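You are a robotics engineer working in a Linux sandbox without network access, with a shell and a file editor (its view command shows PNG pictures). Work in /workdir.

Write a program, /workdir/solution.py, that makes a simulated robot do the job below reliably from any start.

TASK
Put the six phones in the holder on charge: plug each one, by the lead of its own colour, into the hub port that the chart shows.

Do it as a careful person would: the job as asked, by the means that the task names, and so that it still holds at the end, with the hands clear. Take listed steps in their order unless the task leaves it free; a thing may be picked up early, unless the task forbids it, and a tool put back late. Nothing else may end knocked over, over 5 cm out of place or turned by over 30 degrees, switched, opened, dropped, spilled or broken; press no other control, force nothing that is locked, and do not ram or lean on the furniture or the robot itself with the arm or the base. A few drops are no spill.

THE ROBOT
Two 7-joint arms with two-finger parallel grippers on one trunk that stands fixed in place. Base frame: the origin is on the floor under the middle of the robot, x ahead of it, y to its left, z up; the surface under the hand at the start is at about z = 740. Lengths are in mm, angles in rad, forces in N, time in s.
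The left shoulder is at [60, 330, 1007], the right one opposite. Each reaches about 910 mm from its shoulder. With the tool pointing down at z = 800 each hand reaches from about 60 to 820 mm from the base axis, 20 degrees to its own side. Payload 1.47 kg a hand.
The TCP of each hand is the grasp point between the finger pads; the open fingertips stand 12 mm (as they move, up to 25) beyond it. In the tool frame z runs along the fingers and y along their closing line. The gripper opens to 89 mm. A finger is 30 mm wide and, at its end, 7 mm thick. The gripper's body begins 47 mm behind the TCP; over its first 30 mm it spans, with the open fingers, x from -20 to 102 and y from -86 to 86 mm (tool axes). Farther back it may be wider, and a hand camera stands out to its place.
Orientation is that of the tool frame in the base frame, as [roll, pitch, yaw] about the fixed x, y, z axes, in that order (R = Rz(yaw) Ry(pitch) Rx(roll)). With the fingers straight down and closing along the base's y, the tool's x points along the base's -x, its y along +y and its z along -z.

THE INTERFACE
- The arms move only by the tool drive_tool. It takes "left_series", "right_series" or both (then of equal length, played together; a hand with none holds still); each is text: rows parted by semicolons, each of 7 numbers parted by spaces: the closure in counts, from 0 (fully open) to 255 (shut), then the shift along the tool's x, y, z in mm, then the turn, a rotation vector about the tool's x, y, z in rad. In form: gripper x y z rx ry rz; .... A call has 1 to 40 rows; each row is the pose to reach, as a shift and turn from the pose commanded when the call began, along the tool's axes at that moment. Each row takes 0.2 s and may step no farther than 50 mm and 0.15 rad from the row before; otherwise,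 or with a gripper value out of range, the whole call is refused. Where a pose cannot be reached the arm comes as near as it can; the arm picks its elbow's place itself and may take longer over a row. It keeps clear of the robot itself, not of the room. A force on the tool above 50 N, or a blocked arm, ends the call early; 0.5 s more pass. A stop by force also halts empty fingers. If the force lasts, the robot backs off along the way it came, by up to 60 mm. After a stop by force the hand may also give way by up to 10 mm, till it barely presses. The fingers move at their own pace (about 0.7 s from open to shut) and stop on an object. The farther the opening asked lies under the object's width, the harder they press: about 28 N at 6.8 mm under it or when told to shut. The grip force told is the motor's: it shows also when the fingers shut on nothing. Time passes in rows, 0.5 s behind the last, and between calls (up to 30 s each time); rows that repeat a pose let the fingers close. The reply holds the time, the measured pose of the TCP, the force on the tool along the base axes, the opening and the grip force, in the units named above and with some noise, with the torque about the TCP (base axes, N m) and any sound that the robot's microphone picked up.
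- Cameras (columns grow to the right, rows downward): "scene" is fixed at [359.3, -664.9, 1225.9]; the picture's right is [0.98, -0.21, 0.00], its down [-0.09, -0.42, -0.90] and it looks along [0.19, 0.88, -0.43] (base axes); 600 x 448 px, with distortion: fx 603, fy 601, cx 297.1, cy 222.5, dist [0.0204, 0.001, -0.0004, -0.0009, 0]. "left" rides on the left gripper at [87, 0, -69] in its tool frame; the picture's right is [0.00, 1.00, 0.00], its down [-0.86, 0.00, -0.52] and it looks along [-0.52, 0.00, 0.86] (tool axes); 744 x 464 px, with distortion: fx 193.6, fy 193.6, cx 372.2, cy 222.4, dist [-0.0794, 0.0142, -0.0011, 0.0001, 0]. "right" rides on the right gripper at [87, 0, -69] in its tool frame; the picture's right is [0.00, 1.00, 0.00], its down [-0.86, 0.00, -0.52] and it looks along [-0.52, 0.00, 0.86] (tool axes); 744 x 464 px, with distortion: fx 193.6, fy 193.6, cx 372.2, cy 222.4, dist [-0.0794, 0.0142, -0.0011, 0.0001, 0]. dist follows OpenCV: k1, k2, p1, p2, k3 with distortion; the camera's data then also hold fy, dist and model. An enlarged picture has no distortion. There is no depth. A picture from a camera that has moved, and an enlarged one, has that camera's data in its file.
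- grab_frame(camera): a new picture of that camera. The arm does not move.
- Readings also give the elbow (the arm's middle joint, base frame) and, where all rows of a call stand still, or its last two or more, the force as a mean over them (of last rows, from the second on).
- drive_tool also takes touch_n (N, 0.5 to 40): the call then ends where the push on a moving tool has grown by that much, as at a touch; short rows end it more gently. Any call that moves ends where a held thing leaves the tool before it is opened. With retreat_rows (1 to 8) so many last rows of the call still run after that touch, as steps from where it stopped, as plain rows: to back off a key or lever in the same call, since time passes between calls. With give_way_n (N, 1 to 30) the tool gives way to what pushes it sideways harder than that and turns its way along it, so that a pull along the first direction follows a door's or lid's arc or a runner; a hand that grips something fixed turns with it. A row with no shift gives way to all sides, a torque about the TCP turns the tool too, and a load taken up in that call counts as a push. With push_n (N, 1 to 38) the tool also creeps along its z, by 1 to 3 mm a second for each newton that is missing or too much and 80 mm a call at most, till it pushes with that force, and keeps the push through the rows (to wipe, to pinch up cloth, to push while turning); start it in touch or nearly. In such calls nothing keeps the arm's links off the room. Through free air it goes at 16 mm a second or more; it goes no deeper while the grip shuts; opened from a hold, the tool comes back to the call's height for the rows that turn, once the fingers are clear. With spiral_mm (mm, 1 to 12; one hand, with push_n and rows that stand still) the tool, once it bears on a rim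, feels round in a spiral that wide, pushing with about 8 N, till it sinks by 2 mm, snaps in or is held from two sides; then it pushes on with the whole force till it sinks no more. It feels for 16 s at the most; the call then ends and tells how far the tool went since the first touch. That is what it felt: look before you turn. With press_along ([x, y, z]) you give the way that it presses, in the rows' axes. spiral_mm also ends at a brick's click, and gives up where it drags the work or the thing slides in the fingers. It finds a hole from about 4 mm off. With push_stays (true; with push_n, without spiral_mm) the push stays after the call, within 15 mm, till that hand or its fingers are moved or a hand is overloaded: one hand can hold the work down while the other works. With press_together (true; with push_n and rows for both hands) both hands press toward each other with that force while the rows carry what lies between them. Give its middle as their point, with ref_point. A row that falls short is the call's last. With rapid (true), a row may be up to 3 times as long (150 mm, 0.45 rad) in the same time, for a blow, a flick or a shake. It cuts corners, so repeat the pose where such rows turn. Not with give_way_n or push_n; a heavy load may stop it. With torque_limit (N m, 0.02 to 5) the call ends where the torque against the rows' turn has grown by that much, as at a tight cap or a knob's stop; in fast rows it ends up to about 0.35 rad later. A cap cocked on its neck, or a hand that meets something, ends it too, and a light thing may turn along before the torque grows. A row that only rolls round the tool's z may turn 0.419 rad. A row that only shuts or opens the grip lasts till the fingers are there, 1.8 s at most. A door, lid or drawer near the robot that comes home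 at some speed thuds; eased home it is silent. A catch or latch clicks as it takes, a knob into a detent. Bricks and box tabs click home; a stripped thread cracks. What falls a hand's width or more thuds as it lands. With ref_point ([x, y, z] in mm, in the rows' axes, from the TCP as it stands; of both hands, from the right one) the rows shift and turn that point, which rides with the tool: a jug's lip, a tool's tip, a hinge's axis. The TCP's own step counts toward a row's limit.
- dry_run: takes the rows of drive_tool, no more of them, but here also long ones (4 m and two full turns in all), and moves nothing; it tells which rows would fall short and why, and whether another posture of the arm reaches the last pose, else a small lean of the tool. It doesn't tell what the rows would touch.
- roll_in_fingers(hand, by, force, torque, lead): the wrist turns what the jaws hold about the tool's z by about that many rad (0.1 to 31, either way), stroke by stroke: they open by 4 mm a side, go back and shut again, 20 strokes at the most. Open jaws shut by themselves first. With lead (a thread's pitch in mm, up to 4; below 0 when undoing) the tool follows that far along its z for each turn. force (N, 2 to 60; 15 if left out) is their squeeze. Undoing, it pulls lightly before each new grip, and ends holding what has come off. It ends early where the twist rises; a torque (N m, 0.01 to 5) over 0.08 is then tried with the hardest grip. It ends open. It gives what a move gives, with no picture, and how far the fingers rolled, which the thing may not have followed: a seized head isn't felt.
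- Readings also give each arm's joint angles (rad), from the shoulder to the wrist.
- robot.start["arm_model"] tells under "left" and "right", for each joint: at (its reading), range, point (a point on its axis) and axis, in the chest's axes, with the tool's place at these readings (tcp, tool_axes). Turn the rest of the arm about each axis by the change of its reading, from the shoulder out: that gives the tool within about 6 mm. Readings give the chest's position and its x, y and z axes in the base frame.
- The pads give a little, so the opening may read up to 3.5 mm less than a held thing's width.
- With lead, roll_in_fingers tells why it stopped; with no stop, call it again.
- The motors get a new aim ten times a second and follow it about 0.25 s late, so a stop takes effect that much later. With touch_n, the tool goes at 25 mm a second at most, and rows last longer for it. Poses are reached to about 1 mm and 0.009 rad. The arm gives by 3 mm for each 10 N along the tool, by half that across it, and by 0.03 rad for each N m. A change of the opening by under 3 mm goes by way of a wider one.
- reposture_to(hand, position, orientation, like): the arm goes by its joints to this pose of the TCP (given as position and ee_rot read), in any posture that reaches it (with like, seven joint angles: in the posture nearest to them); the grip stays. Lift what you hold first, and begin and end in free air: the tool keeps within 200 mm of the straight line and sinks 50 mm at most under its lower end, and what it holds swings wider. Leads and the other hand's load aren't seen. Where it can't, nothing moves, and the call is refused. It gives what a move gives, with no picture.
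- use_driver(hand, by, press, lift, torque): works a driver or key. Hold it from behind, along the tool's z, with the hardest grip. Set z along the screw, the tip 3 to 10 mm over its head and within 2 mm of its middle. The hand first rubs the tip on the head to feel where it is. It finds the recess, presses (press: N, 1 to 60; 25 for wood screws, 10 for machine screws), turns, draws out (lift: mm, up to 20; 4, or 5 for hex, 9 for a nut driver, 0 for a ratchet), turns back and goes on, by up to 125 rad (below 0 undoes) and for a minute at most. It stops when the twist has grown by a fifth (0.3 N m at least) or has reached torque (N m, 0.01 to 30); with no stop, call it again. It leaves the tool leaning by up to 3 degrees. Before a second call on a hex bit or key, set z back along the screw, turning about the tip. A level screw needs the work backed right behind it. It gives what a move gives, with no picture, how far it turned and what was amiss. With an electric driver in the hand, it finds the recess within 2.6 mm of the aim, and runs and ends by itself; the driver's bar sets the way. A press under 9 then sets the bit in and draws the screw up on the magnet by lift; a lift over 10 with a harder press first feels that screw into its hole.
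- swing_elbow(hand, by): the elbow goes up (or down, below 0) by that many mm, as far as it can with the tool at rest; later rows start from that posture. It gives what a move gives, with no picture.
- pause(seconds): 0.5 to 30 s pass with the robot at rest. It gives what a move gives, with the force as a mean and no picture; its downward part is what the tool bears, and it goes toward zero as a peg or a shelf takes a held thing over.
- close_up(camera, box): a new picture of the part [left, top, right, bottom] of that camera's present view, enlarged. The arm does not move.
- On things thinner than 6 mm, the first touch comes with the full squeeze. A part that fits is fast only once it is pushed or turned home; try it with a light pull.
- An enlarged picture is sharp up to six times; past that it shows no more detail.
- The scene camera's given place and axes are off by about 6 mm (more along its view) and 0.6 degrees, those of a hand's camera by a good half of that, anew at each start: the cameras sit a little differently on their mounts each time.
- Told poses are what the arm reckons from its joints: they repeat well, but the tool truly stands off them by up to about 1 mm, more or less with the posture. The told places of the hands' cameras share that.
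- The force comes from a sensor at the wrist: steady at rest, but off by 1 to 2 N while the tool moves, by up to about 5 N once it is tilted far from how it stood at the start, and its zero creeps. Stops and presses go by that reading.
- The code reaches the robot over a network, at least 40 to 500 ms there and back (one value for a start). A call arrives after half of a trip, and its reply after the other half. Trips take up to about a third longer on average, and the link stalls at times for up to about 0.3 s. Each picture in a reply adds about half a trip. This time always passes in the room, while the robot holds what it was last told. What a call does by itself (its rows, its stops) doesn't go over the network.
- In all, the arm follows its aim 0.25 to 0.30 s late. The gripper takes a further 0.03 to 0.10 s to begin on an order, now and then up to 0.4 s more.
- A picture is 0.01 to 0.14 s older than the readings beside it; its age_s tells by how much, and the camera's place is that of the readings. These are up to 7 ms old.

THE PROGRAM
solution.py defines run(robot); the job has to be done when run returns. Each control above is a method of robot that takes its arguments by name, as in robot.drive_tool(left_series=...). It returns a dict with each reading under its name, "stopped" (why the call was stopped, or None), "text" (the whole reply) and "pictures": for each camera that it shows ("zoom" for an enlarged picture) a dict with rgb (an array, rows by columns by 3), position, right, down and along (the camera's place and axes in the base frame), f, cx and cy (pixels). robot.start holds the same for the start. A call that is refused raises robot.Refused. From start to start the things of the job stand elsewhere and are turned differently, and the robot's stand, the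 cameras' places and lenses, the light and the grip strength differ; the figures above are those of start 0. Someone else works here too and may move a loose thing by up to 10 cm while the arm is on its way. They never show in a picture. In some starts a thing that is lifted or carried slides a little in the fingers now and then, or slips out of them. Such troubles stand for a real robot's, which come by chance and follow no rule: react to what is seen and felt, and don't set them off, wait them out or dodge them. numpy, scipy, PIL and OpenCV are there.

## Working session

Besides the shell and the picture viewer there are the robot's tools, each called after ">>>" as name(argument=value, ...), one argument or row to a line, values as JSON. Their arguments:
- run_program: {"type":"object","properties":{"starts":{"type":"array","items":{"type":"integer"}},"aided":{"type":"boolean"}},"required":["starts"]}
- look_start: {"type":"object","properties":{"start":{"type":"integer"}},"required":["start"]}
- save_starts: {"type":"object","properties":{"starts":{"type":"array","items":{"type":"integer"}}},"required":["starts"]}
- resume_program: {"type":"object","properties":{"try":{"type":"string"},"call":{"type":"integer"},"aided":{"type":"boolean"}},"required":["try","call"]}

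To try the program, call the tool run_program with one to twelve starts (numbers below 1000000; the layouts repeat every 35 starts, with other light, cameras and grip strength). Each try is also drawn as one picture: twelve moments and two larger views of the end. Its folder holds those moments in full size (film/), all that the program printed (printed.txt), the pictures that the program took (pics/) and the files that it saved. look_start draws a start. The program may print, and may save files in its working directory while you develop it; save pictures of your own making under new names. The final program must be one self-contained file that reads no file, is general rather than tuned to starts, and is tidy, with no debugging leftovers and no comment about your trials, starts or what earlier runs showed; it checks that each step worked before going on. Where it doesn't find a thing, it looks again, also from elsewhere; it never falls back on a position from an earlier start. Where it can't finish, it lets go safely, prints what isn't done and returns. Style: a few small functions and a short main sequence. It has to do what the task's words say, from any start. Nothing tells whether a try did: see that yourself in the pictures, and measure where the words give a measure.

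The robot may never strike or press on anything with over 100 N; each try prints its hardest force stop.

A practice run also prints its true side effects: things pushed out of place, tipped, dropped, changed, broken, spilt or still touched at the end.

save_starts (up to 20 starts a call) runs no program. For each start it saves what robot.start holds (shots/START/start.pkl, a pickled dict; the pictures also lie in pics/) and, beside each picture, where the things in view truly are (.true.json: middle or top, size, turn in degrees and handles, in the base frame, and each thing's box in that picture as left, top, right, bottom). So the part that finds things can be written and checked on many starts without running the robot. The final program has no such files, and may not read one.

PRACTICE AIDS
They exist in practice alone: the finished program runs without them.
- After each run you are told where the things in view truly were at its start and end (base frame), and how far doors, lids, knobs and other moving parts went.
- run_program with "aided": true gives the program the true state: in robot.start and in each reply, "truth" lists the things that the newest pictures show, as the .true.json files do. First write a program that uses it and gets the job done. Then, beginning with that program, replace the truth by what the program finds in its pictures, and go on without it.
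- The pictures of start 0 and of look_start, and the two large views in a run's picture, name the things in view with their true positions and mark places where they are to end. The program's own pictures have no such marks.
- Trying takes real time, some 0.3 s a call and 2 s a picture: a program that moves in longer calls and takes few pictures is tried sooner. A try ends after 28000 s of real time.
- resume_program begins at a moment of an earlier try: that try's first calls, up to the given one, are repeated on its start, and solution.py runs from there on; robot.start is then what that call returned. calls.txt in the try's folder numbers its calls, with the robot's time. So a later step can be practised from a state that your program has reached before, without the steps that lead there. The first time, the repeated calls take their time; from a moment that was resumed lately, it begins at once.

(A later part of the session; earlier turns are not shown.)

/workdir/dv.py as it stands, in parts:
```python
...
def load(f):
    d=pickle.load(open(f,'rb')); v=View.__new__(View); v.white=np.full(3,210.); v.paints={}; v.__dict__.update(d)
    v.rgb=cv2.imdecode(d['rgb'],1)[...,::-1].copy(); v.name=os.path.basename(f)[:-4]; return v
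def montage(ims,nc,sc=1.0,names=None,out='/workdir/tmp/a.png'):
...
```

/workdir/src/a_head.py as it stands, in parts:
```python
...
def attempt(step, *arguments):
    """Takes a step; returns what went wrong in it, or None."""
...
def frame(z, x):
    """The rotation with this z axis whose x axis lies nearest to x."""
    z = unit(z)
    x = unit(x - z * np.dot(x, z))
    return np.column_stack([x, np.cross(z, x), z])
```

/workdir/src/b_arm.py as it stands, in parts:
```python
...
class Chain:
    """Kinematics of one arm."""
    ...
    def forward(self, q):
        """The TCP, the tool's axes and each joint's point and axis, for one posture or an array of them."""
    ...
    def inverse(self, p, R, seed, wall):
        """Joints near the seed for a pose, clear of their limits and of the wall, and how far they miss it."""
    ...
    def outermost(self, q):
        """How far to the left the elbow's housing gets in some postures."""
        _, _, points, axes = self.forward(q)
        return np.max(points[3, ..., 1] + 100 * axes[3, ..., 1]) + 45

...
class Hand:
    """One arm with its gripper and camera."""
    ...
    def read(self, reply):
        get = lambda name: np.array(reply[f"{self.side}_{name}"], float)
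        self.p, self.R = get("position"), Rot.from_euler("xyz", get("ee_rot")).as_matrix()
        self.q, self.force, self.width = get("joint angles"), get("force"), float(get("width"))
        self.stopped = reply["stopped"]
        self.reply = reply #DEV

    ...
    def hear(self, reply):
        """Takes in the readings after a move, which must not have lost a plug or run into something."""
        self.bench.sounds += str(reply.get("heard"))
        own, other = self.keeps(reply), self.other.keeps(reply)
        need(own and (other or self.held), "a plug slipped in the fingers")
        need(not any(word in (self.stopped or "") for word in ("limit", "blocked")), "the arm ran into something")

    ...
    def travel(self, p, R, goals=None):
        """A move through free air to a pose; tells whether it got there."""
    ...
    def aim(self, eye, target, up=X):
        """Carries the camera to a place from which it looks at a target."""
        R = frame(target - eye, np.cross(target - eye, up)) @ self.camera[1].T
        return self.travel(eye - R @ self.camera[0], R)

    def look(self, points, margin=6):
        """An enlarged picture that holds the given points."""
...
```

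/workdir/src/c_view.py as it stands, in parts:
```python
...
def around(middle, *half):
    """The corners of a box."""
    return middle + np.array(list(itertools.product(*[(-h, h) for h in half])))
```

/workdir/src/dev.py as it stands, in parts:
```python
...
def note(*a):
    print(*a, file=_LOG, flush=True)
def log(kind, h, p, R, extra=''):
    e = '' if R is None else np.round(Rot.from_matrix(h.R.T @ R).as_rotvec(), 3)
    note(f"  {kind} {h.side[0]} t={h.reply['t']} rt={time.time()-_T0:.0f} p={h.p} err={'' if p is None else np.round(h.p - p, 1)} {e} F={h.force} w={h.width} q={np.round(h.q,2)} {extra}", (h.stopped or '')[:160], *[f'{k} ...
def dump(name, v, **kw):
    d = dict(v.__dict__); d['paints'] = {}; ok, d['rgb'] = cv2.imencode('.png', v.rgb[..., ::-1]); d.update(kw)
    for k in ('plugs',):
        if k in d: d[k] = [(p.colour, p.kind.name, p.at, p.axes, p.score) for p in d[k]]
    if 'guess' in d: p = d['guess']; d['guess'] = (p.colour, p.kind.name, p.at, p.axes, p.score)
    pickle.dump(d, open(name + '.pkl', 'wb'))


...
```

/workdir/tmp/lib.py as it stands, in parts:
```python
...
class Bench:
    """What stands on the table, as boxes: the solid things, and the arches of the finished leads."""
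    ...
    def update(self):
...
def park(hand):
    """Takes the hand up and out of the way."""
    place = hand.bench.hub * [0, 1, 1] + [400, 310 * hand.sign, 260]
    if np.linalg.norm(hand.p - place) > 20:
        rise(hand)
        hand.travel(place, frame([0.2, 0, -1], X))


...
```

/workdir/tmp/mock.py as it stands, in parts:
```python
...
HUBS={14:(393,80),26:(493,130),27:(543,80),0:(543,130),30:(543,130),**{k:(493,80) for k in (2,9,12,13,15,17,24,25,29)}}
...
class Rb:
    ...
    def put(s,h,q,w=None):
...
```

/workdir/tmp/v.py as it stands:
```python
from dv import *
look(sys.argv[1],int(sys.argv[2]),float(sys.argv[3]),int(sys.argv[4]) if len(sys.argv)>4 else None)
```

View /workdir/runs/032_start51/film.png

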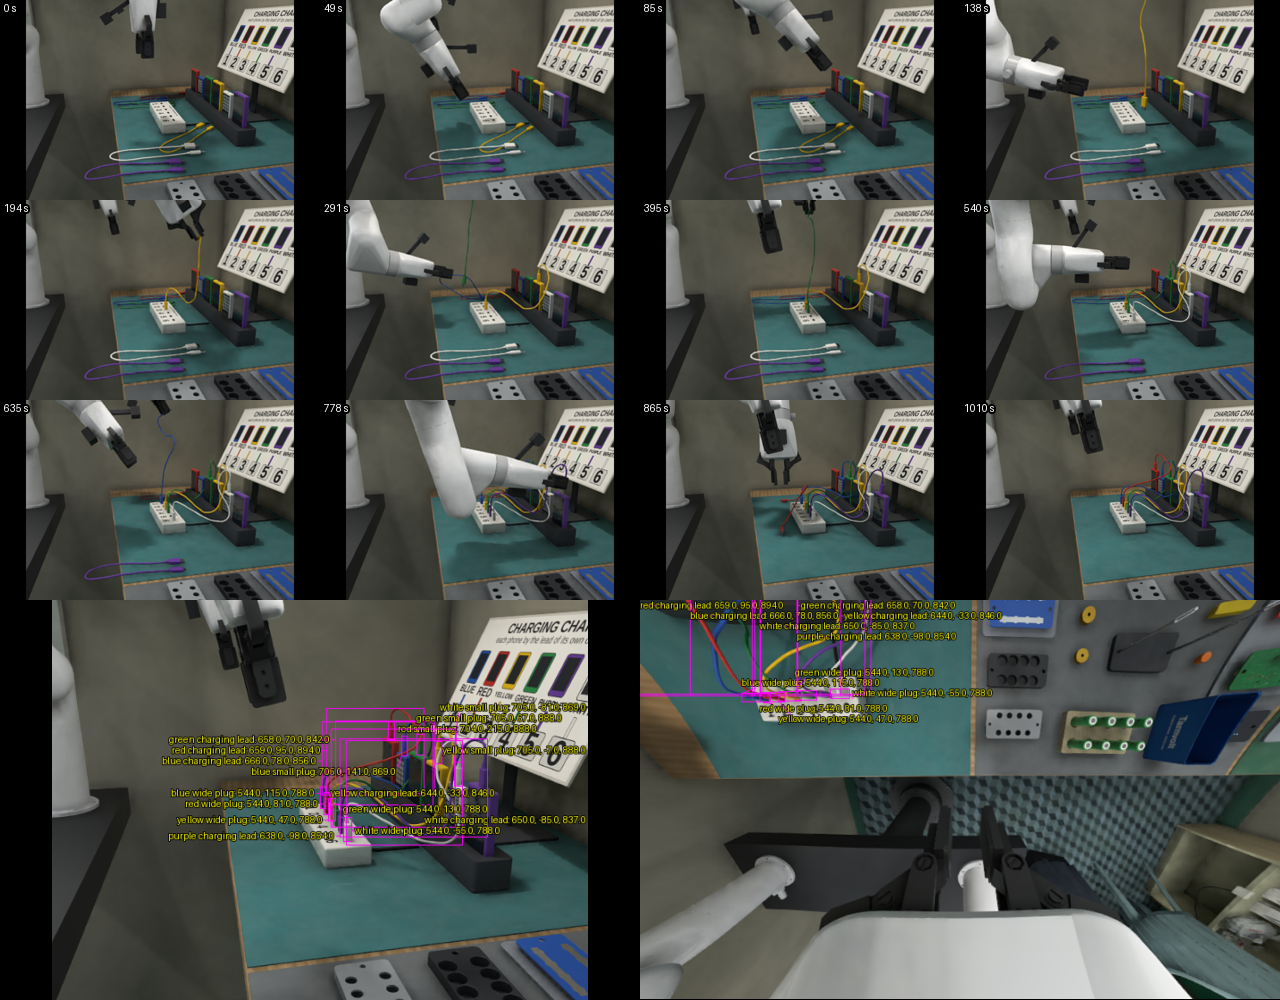

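```bash
cd /workdir; export PYTHONPATH=$PYTHONPATH:/workdir:/workdir/tmp; cat tmp/mock.py | head -120; grep -n "leant" -B3 -A3 runs/026_start58/log.txt | cut -c1-300 | head -20
```

```text
"""kinematic dry run of the whole job with perfect sight: python3 tmp/mock.py [starts] [swap]"""
from dv import *
import json, time, re
LOG=[]; lib.note=lambda *a:LOG.append(' '.join(map(str,a))); lib.log=lambda k,h,*a:LOG.append(f'   {k} {h.side[0]} {h.p.round()} {h.q.round(2)}') if 'moves' in sys.argv else None; lib.STEPS=13; lib.dump=lambda *a,**k:None; lib.truth_of=lambda *a:''; lib._CALLS=[0]
ONLY=[a for a in sys.argv if a in PAINTS]
HUBS={14:(393,80),26:(493,130),27:(543,80),0:(543,130),30:(543,130),**{k:(493,80) for k in (2,9,12,13,15,17,24,25,29)}}
LAY,CO=lay_out,close_on; MODE=next((a for a in sys.argv if a in ('lay','far','mirror','unplug','slip')),'')
class Rb:
    class Refused(Exception): pass
    def __init__(s,st): s.start=pickle.load(open(f'/workdir/shots/{st}/start.pkl','rb')); s.r=dict(s.start); s.calls=0; s.gap=1e9; s.taut=0; s.worst=''; s.out=-1e9; s.where=''
    def put(s,h,q,w=None):
        for qq in np.linspace(h.q,q,8):
            a,ra=h.chain.balls(qq,20); b,rb=h.other.chain.balls(h.other.q,20); g=(np.linalg.norm(a[:,None]-b,axis=-1)-ra[:,None]-rb).min()
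            if g<s.gap: s.gap=g; G=np.linalg.norm(a[:,None]-b,axis=-1)-ra[:,None]-rb; i,j=np.unravel_index(G.argmin(),G.shape); s.worst=[l.split()[2] for l in LOG if l.startswith('==')][-1:]+[h.side[0],int(i),int(j),s.lead and s.lead.port.done,a[i].round().tolist(),b[j].round().tolist()]
            p,R=h.chain.forward(qq)[:2]
            o=h.chain.outermost(qq)-h.bench.wall
            if o>s.out: s.out=o; s.where=[l.split()[2] for l in LOG if l.startswith('==')][-1:]
            if s.lead:
                rears=[]
                for e in s.lead.ends:
                    if e.done: rears.append(e.at+50*Z)
                    elif e.hand.held:
                        pp,RR=(p,R) if e.hand is h else (e.hand.p,e.hand.R); rears.append(pp+RR@(e.hand.held.at-50*e.hand.held.axes[:,0]))
                if len(rears)==2 and not s.fresh:
                    s.taut=max(s.taut,np.linalg.norm(rears[0]-rears[1]))
                    if np.linalg.norm(rears[0]-rears[1])>340: LOG.append(f'TAUT {h.side} {[e.done for e in s.lead.ends]}')
        if np.abs(q-h.q).max()>0.02: s.fresh=False
        s.r[h.side+'_position']=p; s.r[h.side+'_ee_rot']=Rot.from_matrix(R).as_euler('xyz'); s.r[h.side+'_joint angles']=q
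        if w is not None: s.r[h.side+'_width']=w
        s.calls+=1; s.r['stopped']=None; s.r['heard']=''; return s.r
    def reposture_to(s,hand,position,like,orientation): return s.put(s.h[hand],np.array(like))
    def pause(s,seconds): return s.r
    def grab_frame(s,camera): return {'pictures':{'scene':s.start['pictures']['scene']}}
    def drive_tool(s,**k):
        side='left' if 'left_series' in k else 'right'; h=s.h[side]; v=np.array(k[side+'_series'].split(';')[-1].split(),float)
        p,R=h.p+h.R@v[1:4],h.R@turn(v[4:]); q=h.q
        path,miss=h.chain.follow(q,p,R); q=path[-1]
        if miss>3 or not ((path>h.chain.range[:,0]+0.03)&(path<h.chain.range[:,1]-0.03)).all(): LOG.append(f'SHORT {side} {miss:.0f} '+[l.split()[2] for l in LOG if l.startswith('==')][-1]+str(q.round(1)))
        w=88.7*(1-v[0]/255)
        if v[0]==255:
            w=(h.held.kind if h.held else s.kind).width
            if h.width>w+2: s.fresh=True
        r=s.put(h,q,w)
        if 'push_n' in k: r['heard']='snap'
        return r
def job(st,swap=False):
    LOG.clear(); rb=Rb(st); b=Bench(); b.hub=np.array([*HUBS.get(st,(543,30)),775.]); L,Rr=[Hand(rb,s,b) for s in ('left','right')]; L.other,Rr.other=Rr,L; rb.h={'left':L,'right':Rr}; rb.lead=None
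    for h in (L,Rr): h.hear(rb.put(h,h.q)); h.look=lambda *a:None
    b.leads=[Lead(L if y>0 else Rr,c,b.hub+PORTS[n-1],b.hub+[161,y,z],k) for c,k,y,z,n in (('yellow',FLAT,-37,100,3),('green',FLAT,37,100,4),('white',ROUND,-111,84,6),('blue',ROUND,111,84,1),('purple',FLAT,-185,100,5),('red',FLAT,185,100,2))]
    b.update(); T={t['name']:t for f in glob.glob(f'/workdir/shots/{st}/pics/*.true.json') for t in (lambda t:t if isinstance(t,list) else t['things'])(json.load(open(f)))}
    laid={}; rng=np.random.default_rng(st+sum(int(a[4:]) for a in sys.argv if a.startswith('seed'))); rel={}
    def HP(v,c,kind,spot,way):
        h=next(e for l in b.leads if l.colour==c for e in l.ends if e.kind is not kind).hand; F=frame(Z,h.R[:,2])
        if c not in rel: rel[c]=(np.array([-35,0,-432])+rng.uniform(-1,1,3)*[22,35,18], turn(Z*rng.uniform(-1.57,1.57))@frame(-X,-Z)@turn([0,rng.uniform(-.35,.35),rng.uniform(-.6,.6)]))
        return Plug(c,kind,h.p+F@rel[c][0],F@rel[c][1],0.8)
    def search(lead):
        hand=lead.hand; out=[]
        if lead.port.done: return []
        if lead.colour in laid:
            sg=laid[lead.colour]; mid=b.hub*[1,.5,1]+[-100,0,-31]
            out=[Plug(lead.colour,lead.phone.kind,mid+[0,270*sg,0],turn(Z*(sg*np.pi/2+rng.uniform(-.3,.3))),0.8),Plug(lead.colour,WIDE,mid+[0,-85*sg,0],turn(Z*(-sg*np.pi/2)),0.8)]
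            spot=b.hub+[-70,220*hand.sign,-30]; park(hand.other); hand.aim(spot+300*Z,spot-40*X); out=out[MODE=='mirror':]
            return sorted(itertools.product(lead.loose,out),key=lambda w:detour(lead,*w))
        for nm,kind,dy in (('small',lead.phone.kind,-30),('wide',WIDE,0)):
            t=T.get(f'{lead.colour} {nm} plug') or dict(centre=T['purple charging lead']['centre']+np.array([120,dy,2]),yaw=-90)
            a=turn(Z*np.radians(t['yaw']+90)); out.append(Plug(lead.colour,kind,np.array(t['centre'])+13*a[:,0],a,0.8))
        spot=b.hub+[40,160*hand.sign,-30]; park(hand.other); hand.aim(spot+300*Z,spot-40*X)
        ways=sorted(itertools.product(lead.loose,out[MODE in ('lay','mirror','far'):]),key=lambda w:detour(lead,*w))
        return [w for w in ways if MODE not in ('lay','mirror') or w[0].hand is hand]
    lib.search=search; lib.close_look=lambda lead,hand,p:p; lib.find_socket=lambda v,at,*a:(at,1); lib.feel_held=lambda *a:None; lib.still_view=lambda *a:None
    once=set()
    def sight_held(h):
        if MODE=='unplug' and h.held.kind is not WIDE and h.held.colour not in once: once.add(h.held.colour); h.firm=False
        if MODE=='slip' and h.held.kind is WIDE and h.held.colour not in once: once.add(h.held.colour); h.firm=False
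        need(h.firm,'turned')
    lib.sight_held=sight_held
    for h in (L,Rr): h.look=lambda *a:None
    lib.hanging_plug=HP; lib.fit_plug=lambda v,p,*a:p
    def lay(h): laid[h.held.colour]=h.sign; LAY(h)
    lib.lay_out=lay
    def co(h,p): rb.kind=p.kind; CO(h,p)
    lib.close_on=co
    for h in (L,Rr): park(h)
    if 'quick' in sys.argv:
        for l in b.leads: laid[l.colour]=l.hand.sign; l.moved=True
    out=[]
    for lead in b.leads:
        if ONLY and lead.colour not in ONLY:
            for e in lead.ends: e.done=True
            b.update(); continue
        rb.lead=lead; rb.gap=1e9; rb.taut=0; rb.out=-1e9; n=len(LOG); connect(lead)
        fl=[l[:70] for l in LOG[n:] if re.match('SETB|TAUT|SHORT|STRAI|present.*None|lay [1-9]|NOTRAVEL.* [1-9]$|DROP|grip .*way=-1'+'|grip .* wide'*(MODE==''),l) and not (MODE in('unplug','slip') and re.search('turned|out of sight',l))]
        if fl or not lead.done or rb.gap<58 or rb.taut>340 or rb.out>-5: out.append(f"{lead.colour}{'' if lead.done else ' FAILED'} gap {rb.gap:.0f} {rb.worst if rb.gap<58 else ''} taut {rb.taut:.0f} out {rb.out:.0f}{rb.where if rb.out>-5 else ''} {sorted(set(fl))}")
    for h in (L,Rr):
        lib.sits=lambda *a:True
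        if attempt(inspect,h): out.append('inspect failed')
    if 'log' in sys.argv: print('\n'.join(l[:500] for l in LOG))
    print(f'{st} {b.hub[:2]} calls {rb.calls}',*out,sep='\n    ' if out else ' ',flush=True)
if __name__=='__main__':
    import warnings; warnings.simplefilter('ignore')
    for st in [int(a) for a in sys.argv[1:] if a.isdigit()]: job(st,'swap' in sys.argv)
15-right_grip_force: 0.0
16-right_joint angles: [0.161, -0.628, 0.003, 2.461, -0.035, 1.114, 0.176]
17-right_elbow: [-67.9, -350.1, 1275.0]
18:the left forearm leant on something, up to 50 N
19-chest position: [0.1, -0.8, 1007.0]
20-chest axes: [[1.0, -0.0001, -0.0001], [0.0001, 1.0, 0.0008], [0.0001, -0.0008, 1.0]]
21-hardest press of base, trunk or arm so far: 34 N
--
40-right_grip_force: 0.1
41-right_joint angles: [0.161, -0.628, 0.005, 2.461, -0.035, 1.114, 0.176]
42-right_elbow: [-67.9, -350.1, 1275.0]
43:the left forearm leant on something, up to 21 N
44-chest position: [-0.1, -0.6, 1007.0]
45-chest axes: [[1.0, 0.0, 0.0002], [0.0, 1.0, 0.0005], [-0.0002, -0.0005, 1.0]]
46-hardest press of base, trunk or arm so far: 34 N
```

```bash
cd /workdir; export PYTHONPATH=$PYTHONPATH:/workdir:/workdir/tmp; cat > tmp/sv.py <<'E'
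from mock import *
import warnings; warnings.simplefilter('ignore')
def go(st):
    rb=Rb(st); b=Bench(); b.hub=np.array([*HUBS.get(st,(543,30)),775.]); L,Rr=[Hand(rb,s,b) for s in ('left','right')]; L.other,Rr.other=Rr,L; rb.h={'left':L,'right':Rr}; rb.lead=None
    b.update(); out=[]; put=rb.put
    def P(h,q,w=None):
        if h is L:
            qs=np.linspace(h.q,q,21); _,_,pt,ax=h.chain.forward(qs); o=pt[3]+100*ax[3]; k=o[:,1].argmax()
            out.append(f"{o[0,1]+45-b.hub[1]:.0f}>{o[k,1]+45-b.hub[1]:.0f}({o[k,0]:.0f},{o[k,2]:.0f})")
        return put(h,q,w)
    rb.put=P
    if hasattr(lib,'tuck'): tuck(L)
    park(Rr); hand=L; side=Y
    for eye, target, up in ((-60 * X + 70 * side + 200 * Z, -60 * X + 70 * side, X),):
        ok=hand.aim(b.hub + eye, b.hub + target, up)
    print(st,ok,*out)
for st in [int(a) for a in sys.argv[1:] if a.isdigit()] or range(35): go(st)
E
python3 tmp/sv.py
```

```text
0 True 8>228(-53,1300) 228>362(24,1296) 362>405(91,1275)
1 True 475>475(155,1277) 425>425(99,1308) 402>402(141,1305)
2 True 260>311(-12,1312) 311>364(-10,1305) 364>402(43,1302) 402>406(75,1300) 401>401(105,1299) 368>368(155,1297)
3 True 433>433(-24,1297) 417>417(-42,1295) 396>396(65,1317)
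4 True 439>439(89,1305) 430>430(53,1309) 398>398(124,1310)
5 True 138>312(134,1310) 312>402(156,1300) 402>421(138,1301)
6 True 439>439(18,1304) 424>424(-1,1305) 393>393(94,1315)
7 True 439>439(123,1300) 433>433(73,1308) 402>402(127,1309)
8 True 433>433(67,1308) 425>425(35,1310) 392>392(111,1313)
9 True 435>440(24,1283) 436>438(71,1287) 427>427(124,1284)
10 True 442>443(89,1304) 439>439(62,1307) 399>399(123,1310)
11 True 443>445(80,1304) 441>441(53,1306) 402>402(111,1312)
12 True 257>359(-36,1299) 359>406(61,1301) 397>397(105,1301)
13 True 226>371(-69,1283) 371>399(30,1302) 399>407(69,1300) 404>404(90,1300)
14 True 361>368(-4,1306) 368>403(71,1302) 403>405(99,1299) 401>402(138,1292)
15 True 436>440(32,1284) 437>438(74,1286) 438>438(86,1285) 378>378(162,1292)
16 True 438>438(25,1305) 423>423(4,1306) 393>393(97,1315)
17 True 462>464(76,1271) 464>464(76,1271) 424>424(139,1282)
18 True 440>440(123,1299) 434>434(73,1308) 402>402(130,1308)
19 True 451>454(96,1299) 453>453(83,1301) 406>406(128,1307)
20 True 431>431(9,1305) 417>417(-4,1306) 393>393(95,1315)
21 True 267>355(121,1315) 355>423(153,1297) 423>423(148,1298)
22 True 413>423(110,1307) 423>424(121,1305)
23 True 362>415(145,1301) 415>422(142,1300)
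24 True 433>435(74,1288) 435>435(81,1288) 400>400(142,1292)
25 True 339>362(35,1313) 362>388(36,1306) 388>403(73,1302) 403>404(86,1300) 399>399(116,1298) 364>364(156,1298)
26 True 433>433(30,1257) 374>374(-41,1275) 309>309(9,1310)
27 True 425>425(70,1293) 354>354(16,1312) 245>245(-2,1310)
28 True 432>433(111,1304) 429>429(83,1309) 395>395(141,1306)
29 True 90>219(67,1312) 219>328(125,1312) 328>328(128,1312)
30 True 419>419(60,1268) 419>419(64,1268) 419>419(67,1268) 419>419(75,1268) 418>418(83,1268) 412>412(86,1272)
31 True 437>437(83,1306) 431>431(38,1308) 399>399(107,1313)
32 True 425>425(55,1311) 414>414(34,1312) 391>391(117,1312)
33 True 419>425(98,1308) 423>424(123,1304)
34 True 301>396(88,1316) 396>423(126,1304)
```

```bash
cd /workdir; export PYTHONPATH=$PYTHONPATH:/workdir:/workdir/tmp; cat > tmp/wl.py <<'E'
from mock import *
ch=Chain(pickle.load(open('/workdir/shots/0/start.pkl','rb')),'left')
rows=[]
for f in sorted(glob.glob('/workdir/runs/02[89]_start*/log.txt')+glob.glob('/workdir/runs/03[2-9]_start*/log.txt')):
    st=int(f.split('start')[1].split('/')[0]); hy=HUBS.get(st%35,(543,30))[1]
    s0=pickle.load(open(f'/workdir/shots/{st%35}/start.pkl','rb')); ch=Chain(s0,'left'); q=np.array(s0['left_joint angles']); sec='survey'; best={}
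    for l in open(f):
        if l.startswith('====='): sec=l.split()[2]
        m=re.match(r'  (repo|move) l .*?q=\[(.*?)\]',l)
        if not m: continue
        q1=np.array(m[2].split(),float); _,_,pt,ax=ch.forward(np.linspace(q,q1,11)); o=pt[3]+100*ax[3]; k=o[:,1].argmax(); q=q1
        v=o[k,1]+45-hy
        if v>best.get(sec,(0,))[0]: best[sec]=(round(v),round(o[k,0]),round(o[k,2]),m[1])
    print(st,hy,{k:v for k,v in best.items() if v[0]>430})
E
python3 tmp/wl.py
```

```text
35 130 {}
36 30 {'survey': (475, 155, 1277, 'repo'), 'hand_over': (432, 103, 1306, 'repo')}
37 80 {'survey': (443, 65, 1284, 'repo')}
38 30 {'survey': (433, -24, 1297, 'repo')}
39 30 {'survey': (439, 89, 1305, 'repo')}
40 30 {'survey': (455, 67, 1301, 'repo')}
42 30 {'survey': (439, 128, 1299, 'repo'), 'hand_over': (433, 112, 1304, 'repo')}
43 30 {'survey': (433, 67, 1308, 'repo')}
44 80 {'survey': (438, 24, 1284, 'repo')}
47 80 {}
39 30 {'survey': (439, 89, 1305, 'move')}
50 80 {'survey': (438, 26, 1284, 'repo')}
51 30 {'survey': (438, 38, 1306, 'repo'), 'let_go': (431, 139, 1298, 'repo')}
53 30 {'survey': (440, 125, 1299, 'repo')}
55 30 {'survey': (433, 84, 1307, 'repo')}
57 30 {'survey': (432, 84, 1308, 'repo')}
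64 80 {}
67 30 {'survey': (440, 131, 1298, 'repo')}
68 30 {'fetch': (431, 185, 1282, 'repo'), 'let_go': (435, 80, 1307, 'repo')}
69 30 {'fetch': (431, 151, 1295, 'repo'), 'hand_over': (431, 145, 1297, 'repo')}
74 30 {'survey': (439, 89, 1305, 'repo')}
84 80 {}
96 130 {'survey': (433, 30, 1257, 'repo')}
```

```bash
cd /workdir; export PYTHONPATH=$PYTHONPATH:/workdir:/workdir/tmp; cat tmp/probe.py | head -40; cat mk.sh mkfinal.sh; python3 - <<'E'
from mock import *
for st,q in ((41,[0.78,-0.21,-0.33,1.65,-0.52,1.24,-2.35]),(45,[-0.82,0.19,0.79,2.45,-0.08,0.38,2.7]),(46,[0.87,-0.22,-0.4,1.65,-0.55,1.25,-2.32]),(51,[0.1,-0.38,0.18,2.18,0.07,1.34,-2.88])):
    ch=Chain(pickle.load(open(f'/workdir/shots/{st%35}/start.pkl','rb')),'left'); _,_,pt,ax=ch.forward(np.array(q)); print(st,HUBS.get(st%35,(543,30)),pt[3],pt[3]+100*ax[3],ax[3])
E
```

```text
def run(robot):
    b = Bench()
    st = dict(robot.start)
    st['pictures'] = {s: robot.grab_frame(camera=s)['pictures'][s] for s in ('left', 'right')}
    st.update({k: v for k, v in robot.pause(seconds=0.5).items() if k != 'pictures'})
    class W:
        Refused = robot.Refused; start = st
        def __getattr__(s, n): return getattr(robot, n)
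    L, Rr = hands = [Hand(W(), side, b) for side in ("left", "right")]
    L.other, Rr.other = Rr, L
    b.hub = np.array([544, 30, 775.]); b.update()
    note(attempt(survey, hands))
    y = Lead(Rr, 'yellow', b.hub + PORTS[2], np.array([704.5, -7, 875.]), FLAT); y.phone.done = True; y.moved = True
    b.leads.append(y); b.update()
    def shots(what):
        r = robot.close_up(camera='scene', box=[230, 80, 480, 290])
        for t in r.get('truth') or []:
            if 'yellow' in t['name'] and 'lead' not in t['name']: note(what, {k: v for k, v in t.items() if k not in ('box', 'size')})
    global close_on
    c0 = close_on
    def close_on(hand, plug):
        shots('before'); c0(hand, plug); shots('closed')
        if hand is Rr:
            p0 = hand.p.copy()
            for i in range(1, 7): hand.move(p0 + 2 * i * Z, rest=2); shots(f'up{i}')
    note(attempt(unplug, y.phone)); shots('out')
    close_on = c0
    connect(y)
#!/bin/bash
cd /workdir; cat src/a_head.py src/dev.py src/[b-y]_*.py $1 src/z_dev.py > solution.py; python3 -m py_compile solution.py
#!/bin/bash
cd /workdir; cat src/a_head.py src/[b-y]_*.py | grep -v '#DEV$' | python3 -c "import sys; print(sys.stdin.read().rstrip())" > ${1:-solution.py}; python3 -m py_compile ${1:-solution.py}
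41 (543, 30) [  63.06  350.89 1303.84] [ 107.02  440.45 1297.08] [ 0.44  0.9  -0.07]
45 (543, 30) [ 149.73  371.81 1287.74] [ 145.81  470.83 1274.32] [-0.04  0.99 -0.13]
46 (543, 30) [  64.61  355.99 1303.65] [ 110.47  444.45 1295.15] [ 0.46  0.88 -0.09]
51 (543, 30) [  -1.59  326.49 1298.21] [  24.74  422.73 1304.85] [0.26 0.96 0.07]
```

```bash
cd /workdir; cat > tmp/probe2.py <<'E'
def run(robot):
    b = Bench()
    L, Rr = hands = [Hand(robot, side, b) for side in ("left", "right")]
    L.other, Rr.other = Rr, L
    b.hub = np.array([544, 30, 775.]); b.update()
    note(attempt(lambda: L.hear(robot.swing_elbow(hand='left', by=0))), L.q)
    q, _ = L.chain.inverse(L.p, L.R, L.q, b.wall - 160)
    note(q, L.chain.outermost(q)); note(attempt(L.reposture, q), L.q, L.stopped)
    park(Rr)
    for i, eye in enumerate(([380, -50, 1300], [250, 0, 1150], [420, 0, 1450], [300, -100, 1400])):
        ok = Rr.aim(np.array(eye, float), np.array([0, 500, 1300.]), Z)
        note(i, ok)
        if ok:
            dump(f'wall{i}', Rr.look(around(np.array([0, 500, 1300.]), 350, 0, 300)))
    Rr.travel(np.array([400, -280, 1035.]), frame([0.2, 0, -1], X))
    for i, eye in enumerate(([450, 380, 1300], [450, 250, 1350], [400, 350, 1150])):
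        ok = L.aim(np.array(eye, float), np.array([0, 500, 1300.]), Z)
        note(i, ok)
        if ok:
            dump(f'wallL{i}', L.look(around(np.array([0, 500, 1300.]), 100, 150, 200)))
E
./mk.sh tmp/probe2.py
```

```text
(no output)
```

>>> run_program(
  starts=[51],
)

```text
start 51: the program ran to its end; ended at 40 s after 29 calls; force stops 0; side effects: none; picture: runs/033_start51/film.png
truly, at the start (base frame, mm): red charging lead middle [584.0, 309.0, 742.0]; red wide plug middle [691.0, 338.0, 744.0], turned -65.0 degrees; red small plug middle [707.0, 306.0, 744.0], turned -65.0 degrees; blue charging lead middle [468.0, 257.0, 743.0]; blue wide plug middle [586.0, 284.0, 744.0], turned -84.0 degrees; blue small plug middle [589.0, 249.0, 745.0], turned -86.0 degrees; green charging lead middle [477.0, 205.0, 743.0]; green wide plug middle [597.0, 210.0, 744.0], turned -93.0 degrees; green small plug middle [592.0, 174.0, 744.0], turned -96.0 degrees; yellow charging lead middle [550.0, -130.0, 742.0]; yellow wide plug middle [634.0, -44.0, 744.0], turned -53.0 degrees; yellow small plug middle [655.0, -73.0, 744.0], turned -53.0 degrees; white charging lead middle [438.0, -187.0, 743.0]; white wide plug middle [556.0, -177.0, 746.0], turned -95.0 degrees; white small plug middle [561.0, -213.0, 745.0], turned -93.0 degrees; purple charging lead middle [378.0, -247.0, 740.0]
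truly, at the end (base frame, mm): red charging lead middle [584.0, 309.0, 742.0]; red wide plug middle [691.0, 338.0, 744.0], turned -65.0 degrees; red small plug middle [707.0, 306.0, 744.0], turned -65.0 degrees; blue charging lead middle [468.0, 257.0, 743.0]; blue wide plug middle [586.0, 284.0, 744.0], turned -84.0 degrees; blue small plug middle [589.0, 249.0, 745.0], turned -86.0 degrees; green charging lead middle [477.0, 205.0, 743.0]; green wide plug middle [597.0, 210.0, 744.0], turned -93.0 degrees; green small plug middle [592.0, 174.0, 744.0], turned -96.0 degrees; yellow charging lead middle [550.0, -130.0, 742.0]; yellow wide plug middle [634.0, -44.0, 744.0], turned -53.0 degrees; yellow small plug middle [655.0, -73.0, 744.0], turned -53.0 degrees; white charging lead middle [438.0, -187.0, 743.0]; white wide plug middle [556.0, -177.0, 746.0], turned -95.0 degrees; white small plug middle [561.0, -213.0, 745.0], turned -93.0 degrees; purple charging lead middle [378.0, -247.0, 740.0]
```

```bash
cd /workdir; export PYTHONPATH=$PYTHONPATH:/workdir:/workdir/tmp; cut -c1-200 runs/033_start51/log.txt | grep -v "^  repo" | head -20; python3 tmp/v.py "033_start51/wall*" 3 0.65
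```

```text
None [ 0.57 -0.07 -0.39  1.97 -0.03  1.24 -2.95]
[-1.38 -0.48  1.32  1.94  0.47  1.35 -3.34] 334.3672739033875
SETBACK the arm ran into something
the arm ran into something [ 0.36 -0.12 -0.17  1.95  0.03  1.25 -2.97] stopped (left hand): the arm was blocked (forearm on something outside); the commanded pose is now the measured one
REFUSED 4 right [ 0.2  -0.45 -0.15  2.24  0.94  1.57 -0.94] [ 0.4  -0.04 -0.01  2.23  1.93  2.04 -2.05] [ 0.36 -0.13 -0.17  1.95  0.03  1.25 -2.97]
REFUSED 3 right [ 0.31 -0.25 -0.09  2.24  1.43  1.8  -1.5 ] [ 0.4  -0.04 -0.01  2.23  1.93  2.04 -2.05] [ 0.36 -0.13 -0.17  1.95  0.03  1.25 -2.97]
0 True
1 True
2 True
3 True
NOTRAVEL left [ 349.08  407.76 1262.55] [ 0.5   0.26 -0.83 -0.13  0.97  0.22  0.86  0.    0.52] 0
0 False
REFUSED 3 left [ 1.01  0.45 -0.67  1.54 -1.16  2.56  0.74] [ 1.33  0.85 -1.4   1.66 -1.19  2.44  1.33] [ 0.16 -0.63  0.    2.46 -0.03  1.12  0.17]
1 True
NOTRAVEL left [ 296.21  389.79 1149.34] [ 0.72  0.35 -0.6  -0.27  0.94  0.22  0.64 -0.    0.77] 0
2 False
END cpu 2 real 64
```

View /workdir/tmp/a.png

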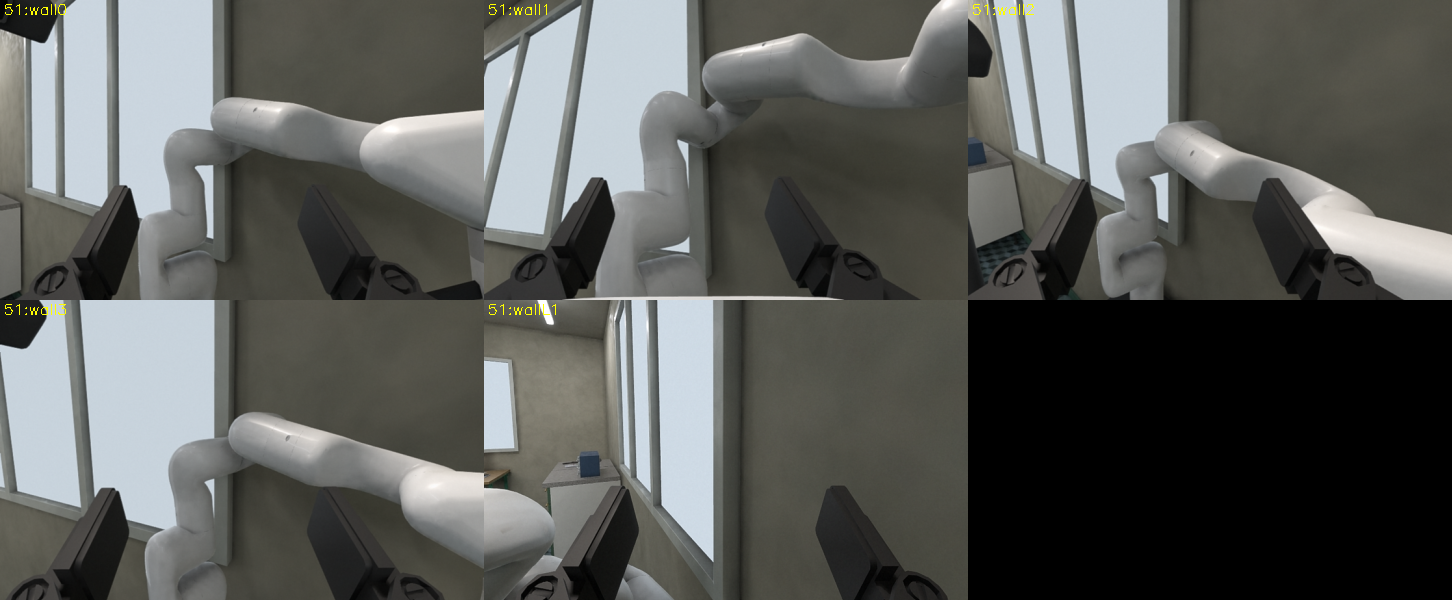

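```bash
cd /workdir; export PYTHONPATH=$PYTHONPATH:/workdir:/workdir/tmp; cat > tmp/q2.py <<'E'
from dv import *
vs={n:load(f'runs/033_start51/{n}.pkl') for n in ('wall0','wall1','wall2','wall3','wallL1')}
row=60
for n,v in vs.items():
    g=cv2.GaussianBlur(v.rgb.mean(-1).astype(np.float32),(0,0),1)[row-4:row+5].mean(0); d=np.gradient(g)
    c=[(i,round(float(d[i]),1)) for i in range(290,420) if abs(d[i])>1.2 and abs(d[i])>=abs(d[i-2:i+3]).max()]
    def ray(u): 
        r=v.axes@np.r_[(np.array([u,row])-v.centre)/v.focal,1]; return r
    print(n,v.eye,[(i,s,[round(v.eye[0]+ray(i)[0]/ray(i)[1]*(y-v.eye[1])) for y in (480,515)]) for i,s in c])
E
python3 tmp/q2.py; python3 - <<'E'
import json
print(open('/workdir/runs/033_start51/calls.txt').read()[:200])
E
python3 -c "
from mock import *
ch=Chain(pickle.load(open('/workdir/shots/16/start.pkl','rb')),'left')
for q in ([ 0.57,-0.07,-0.39,1.97,-0.03,1.24,-2.95],[ 0.36,-0.12,-0.17,1.95,0.03,1.25,-2.97]):
    p,_,pt,ax=ch.forward(np.array(q)); print(p,pt[3],pt[3]+100*ax[3],ax[3])
"; cat runs/033_start51/pics/000_left.json | head -c 400
```

```text
wall0 [ 381.4  -50.3 1302.3] [(327, -32.0, [24, 0]), (344, -13.7, [63, 42]), (351, -3.4, [78, 58]), (354, -3.7, [84, 65]), (359, 4.5, [95, 76]), (373, 1.2, [123, 106])]
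wall1 [ 252.1   -0.6 1151.5] [(312, -31.1, [27, 11]), (330, -13.6, [67, 54]), (337, -5.1, [82, 69]), (341, 3.7, [90, 78]), (355, 1.3, [118, 109])]
wall2 [ 421.3    0.2 1451.7] [(307, -31.2, [21, -8]), (325, -14.9, [61, 35]), (338, -4.7, [88, 64]), (342, 3.6, [96, 73]), (352, 1.2, [116, 93]), (356, 1.4, [123, 102])]
wall3 [ 301.3 -100.  1401.2] [(329, -29.0, [27, 10]), (352, -13.9, [68, 54]), (360, -5.7, [81, 68]), (365, 4.0, [90, 77]), (381, 1.5, [116, 105])]
wallL1 [ 450.4  249.6 1351. ] [(352, -26.0, [-2, -71]), (367, -19.1, [38, -24]), (387, -1.2, [84, 29]), (391, -1.7, [93, 38]), (395, -3.8, [101, 47]), (401, 3.4, [112, 61]), (410, 1.4, [128, 79]), (413, 1.5, [134, 85])]
1 1.0 s swing_elbow
2 3.1 s reposture_to
3 5.7 s reposture_to
4 8.2 s reposture_to
5 10.6 s reposture_to
6 12.3 s reposture_to
7 13.7 s reposture_to
8 14.9 s reposture_to
9 15.1 s close_up
10 17.0 s r
[ 511.05  254.09 1016.32] [  94.05  331.53 1302.63] [ 111.99  429.87 1299.96] [ 0.18  0.98 -0.03]
[ 509.55  237.38 1049.  ] [  78.14  332.37 1304.04] [  97.1   430.54 1302.01] [ 0.19  0.98 -0.02]
{"position": [424.0, 251.4, 1089.3], "right": [0.0011, 1.0, -0.0003], "down": [0.8557, -0.0008, 0.5173], "along": [0.5173, -0.0008, -0.8557], "f": 193.6, "cx": 372.2, "cy": 222.4, "fy": 193.6, "dist": [-0.0794, 0.0142, -0.0011, 0.0001, 0], "model": "radial", "age_s": 0.047}
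```

```bash
cd /workdir; export PYTHONPATH=$PYTHONPATH:/workdir:/workdir/tmp; grep -H -m1 "^ports" runs/0{28,32}_start*/log.txt | sed -E 's/runs.(.*).log.txt:ports [0-9]+ \[(.*)\].*/\1 \2/' | awk '{print $1,$8,$9,$10,$11}' | tr '\n' ';'; echo; python3 - <<'E'
import json,glob,pickle,numpy as np
for n in range(35):
    s=pickle.load(open(f'/workdir/shots/{n}/start.pkl','rb'))
    print(n,np.round(s['pictures']['scene']['position']),end='; ')
E
python3 - <<'E'
import cv2,numpy as np
from dv import *
ims=[cv2.imread(f'/workdir/shots/{n}/pics/000_scene.png')[...,::-1] for n in (16,11,19,1,17,14,26,0,27)]
montage(ims,3,0.8,(16,11,19,1,17,14,26,0,27))
E
```

```text
028_start35 543.4 129.87 774.26 -0.;028_start36 544.19 30.57 774.92 -0.;028_start37 494.36 79.53 774.9 0.;028_start38 543.74 29.84 774.82 -0.;028_start39 543.36 29.34 774.72 -0.;028_start40 544.76 30.61 774.99 0.;028_start42 544.67 30.98 775.78 0.;028_start43 543.13 29.5 774.67 -0.;028_start44 493.98 80.47 774.99 -0.;028_start47 492.7 79.39 774.8 -0.01;032_start50 492.62 81.42 776.49 -0.01;032_start51 543.74 29.35 775.2 -0.;032_start53 543.65 29.78 775.56 -0.;032_start55 543.94 30. 775.09 -0.;032_start57 542.37 30.17 775.41 -0.;032_start64 494.06 81.18 774.26 0.;032_start67 543.82 29.61 774.68 0.;032_start68 544.09 30.44 774.15 0.01;032_start69 545.19 30.61 774.08 0.01;032_start74 542.76 29.6 774.27 -0.;032_start84 393.12 80.08 775.88 -0.01;032_start96 494.73 130.82 775.36 0.;
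0 [ 359. -665. 1226.]; 1 [ 219. -764. 1160.]; 2 [ 277. -721. 1155.]; 3 [ 295. -638. 1397.]; 4 [ 358. -792. 1134.]; 5 [ 346. -795. 1110.]; 6 [ 385.   86. 1770.]; 7 [ 295. -766. 1056.]; 8 [ 398.  226. 1744.]; 9 [ 328. -733. 1136.]; 10 [ 279. -754. 1098.]; 11 [ 350. -778. 1189.]; 12 [ 210. -716. 1058.]; 13 [ 356. -638. 1367.]; 14 [ 152. -558. 1432.]; 15 [ 302. -576. 1389.]; 16 [ 179. -721. 1109.]; 17 [ 275. -691. 1264.]; 18 [ 216. -669. 1355.]; 19 [ 236. -763. 1087.]; 20 [ 109. -727. 1071.]; 21 [ 356. -762. 1122.]; 22 [ 103. -534. 1674.]; 23 [ 354. -738. 1172.]; 24 [ 325. -755. 1078.]; 25 [ 279. -561. 1438.]; 26 [ 345. -572. 1361.]; 27 [ 395. -742. 1122.]; 28 [ 269. -773. 1152.]; 29 [ 359. -754. 1084.]; 30 [ 274. -688. 1050.]; 31 [ 209. -782. 1048.]; 32 [ 140. -714. 1086.]; 33 [ 376. -649. 1420.]; 34 [ 238.  190. 1720.]; 
```

View /workdir/tmp/a.png

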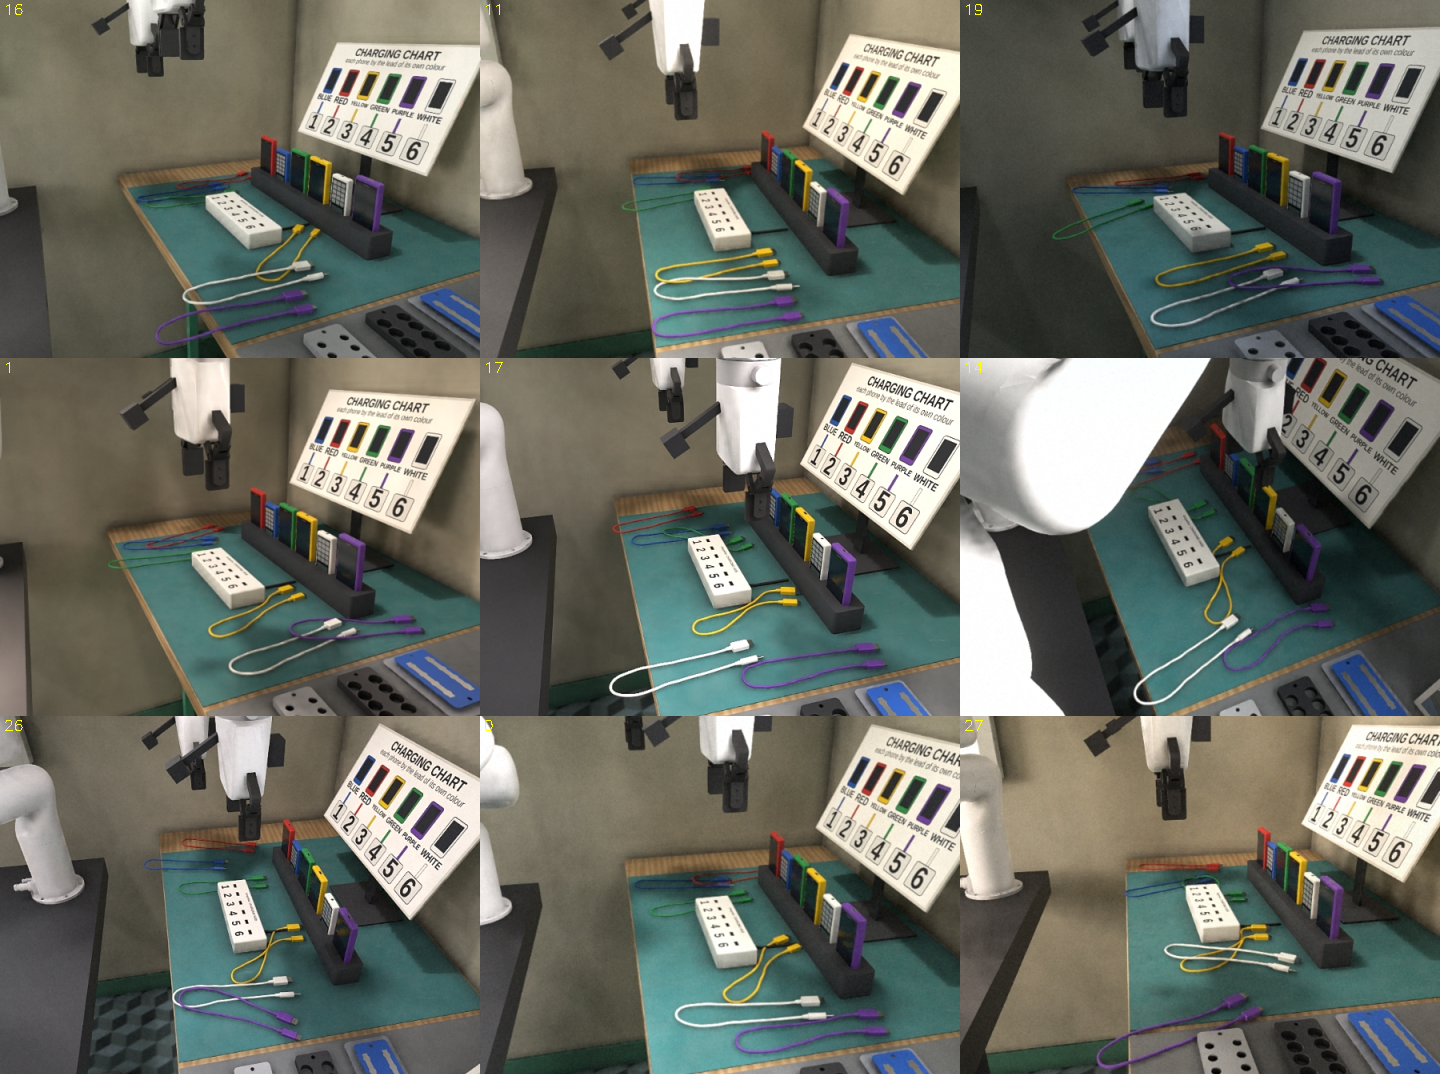

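>>> save_starts(
  starts=[1001,1004,1005,1006,1007,1008,1011,1012,1013,1014,1016,1018,1019,1020,1021,1022,1023,1025,1026,1031],
)

```text
shots/1001: start.pkl, pics/000_scene.true.json, pics/000_right.true.json, pics/000_left.true.json
shots/1004: start.pkl, pics/000_scene.true.json, pics/000_right.true.json, pics/000_left.true.json
shots/1005: start.pkl, pics/000_scene.true.json, pics/000_right.true.json, pics/000_left.true.json
shots/1006: start.pkl, pics/000_scene.true.json, pics/000_right.true.json, pics/000_left.true.json
shots/1007: start.pkl, pics/000_scene.true.json, pics/000_right.true.json, pics/000_left.true.json
shots/1008: start.pkl, pics/000_scene.true.json, pics/000_right.true.json, pics/000_left.true.json
shots/1011: start.pkl, pics/000_scene.true.json, pics/000_right.true.json, pics/000_left.true.json
shots/1012: start.pkl, pics/000_scene.true.json, pics/000_right.true.json, pics/000_left.true.json
shots/1013: start.pkl, pics/000_scene.true.json, pics/000_right.true.json, pics/000_left.true.json
shots/1014: start.pkl, pics/000_scene.true.json, pics/000_right.true.json, pics/000_left.true.json
shots/1016: start.pkl, pics/000_scene.true.json, pics/000_right.true.json, pics/000_left.true.json
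shots/1018: start.pkl, pics/000_scene.true.json, pics/000_right.true.json, pics/000_left.true.json
shots/1019: start.pkl, pics/000_scene.true.json, pics/000_right.true.json, pics/000_left.true.json
shots/1020: start.pkl, pics/000_scene.true.json, pics/000_right.true.json, pics/000_left.true.json
shots/1021: start.pkl, pics/000_scene.true.json, pics/000_right.true.json, pics/000_left.true.json
shots/1022: start.pkl, pics/000_scene.true.json, pics/000_right.true.json, pics/000_left.true.json
shots/1023: start.pkl, pics/000_scene.true.json, pics/000_right.true.json, pics/000_left.true.json
shots/1025: start.pkl, pics/000_scene.true.json, pics/000_right.true.json, pics/000_left.true.json
shots/1026: start.pkl, pics/000_scene.true.json, pics/000_right.true.json, pics/000_left.true.json
shots/1031: start.pkl, pics/000_scene.true.json, pics/000_right.true.json, pics/000_left.true.json
```

>>> save_starts(
  starts=[51,1033,1034,1035,1036,1037,1038,1043,1046,1047,1048,1049,1051,1053,1054,1056,1057,1058,1060,1061],
)

```text
shots/51: start.pkl, pics/000_scene.true.json, pics/000_right.true.json, pics/000_left.true.json
shots/1033: start.pkl, pics/000_scene.true.json, pics/000_right.true.json, pics/000_left.true.json
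shots/1034: start.pkl, pics/000_scene.true.json, pics/000_right.true.json, pics/000_left.true.json
shots/1035: start.pkl, pics/000_scene.true.json, pics/000_right.true.json, pics/000_left.true.json
shots/1036: start.pkl, pics/000_scene.true.json, pics/000_right.true.json, pics/000_left.true.json
shots/1037: start.pkl, pics/000_scene.true.json, pics/000_right.true.json, pics/000_left.true.json
shots/1038: start.pkl, pics/000_scene.true.json, pics/000_right.true.json, pics/000_left.true.json
shots/1043: start.pkl, pics/000_scene.true.json, pics/000_right.true.json, pics/000_left.true.json
shots/1046: start.pkl, pics/000_scene.true.json, pics/000_right.true.json, pics/000_left.true.json
shots/1047: start.pkl, pics/000_scene.true.json, pics/000_right.true.json, pics/000_left.true.json
shots/1048: start.pkl, pics/000_scene.true.json, pics/000_right.true.json, pics/000_left.true.json
shots/1049: start.pkl, pics/000_scene.true.json, pics/000_right.true.json, pics/000_left.true.json
shots/1051: start.pkl, pics/000_scene.true.json, pics/000_right.true.json, pics/000_left.true.json
shots/1053: start.pkl, pics/000_scene.true.json, pics/000_right.true.json, pics/000_left.true.json
shots/1054: start.pkl, pics/000_scene.true.json, pics/000_right.true.json, pics/000_left.true.json
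shots/1056: start.pkl, pics/000_scene.true.json, pics/000_right.true.json, pics/000_left.true.json
shots/1057: start.pkl, pics/000_scene.true.json, pics/000_right.true.json, pics/000_left.true.json
shots/1058: start.pkl, pics/000_scene.true.json, pics/000_right.true.json, pics/000_left.true.json
shots/1060: start.pkl, pics/000_scene.true.json, pics/000_right.true.json, pics/000_left.true.json
shots/1061: start.pkl, pics/000_scene.true.json, pics/000_right.true.json, pics/000_left.true.json
```

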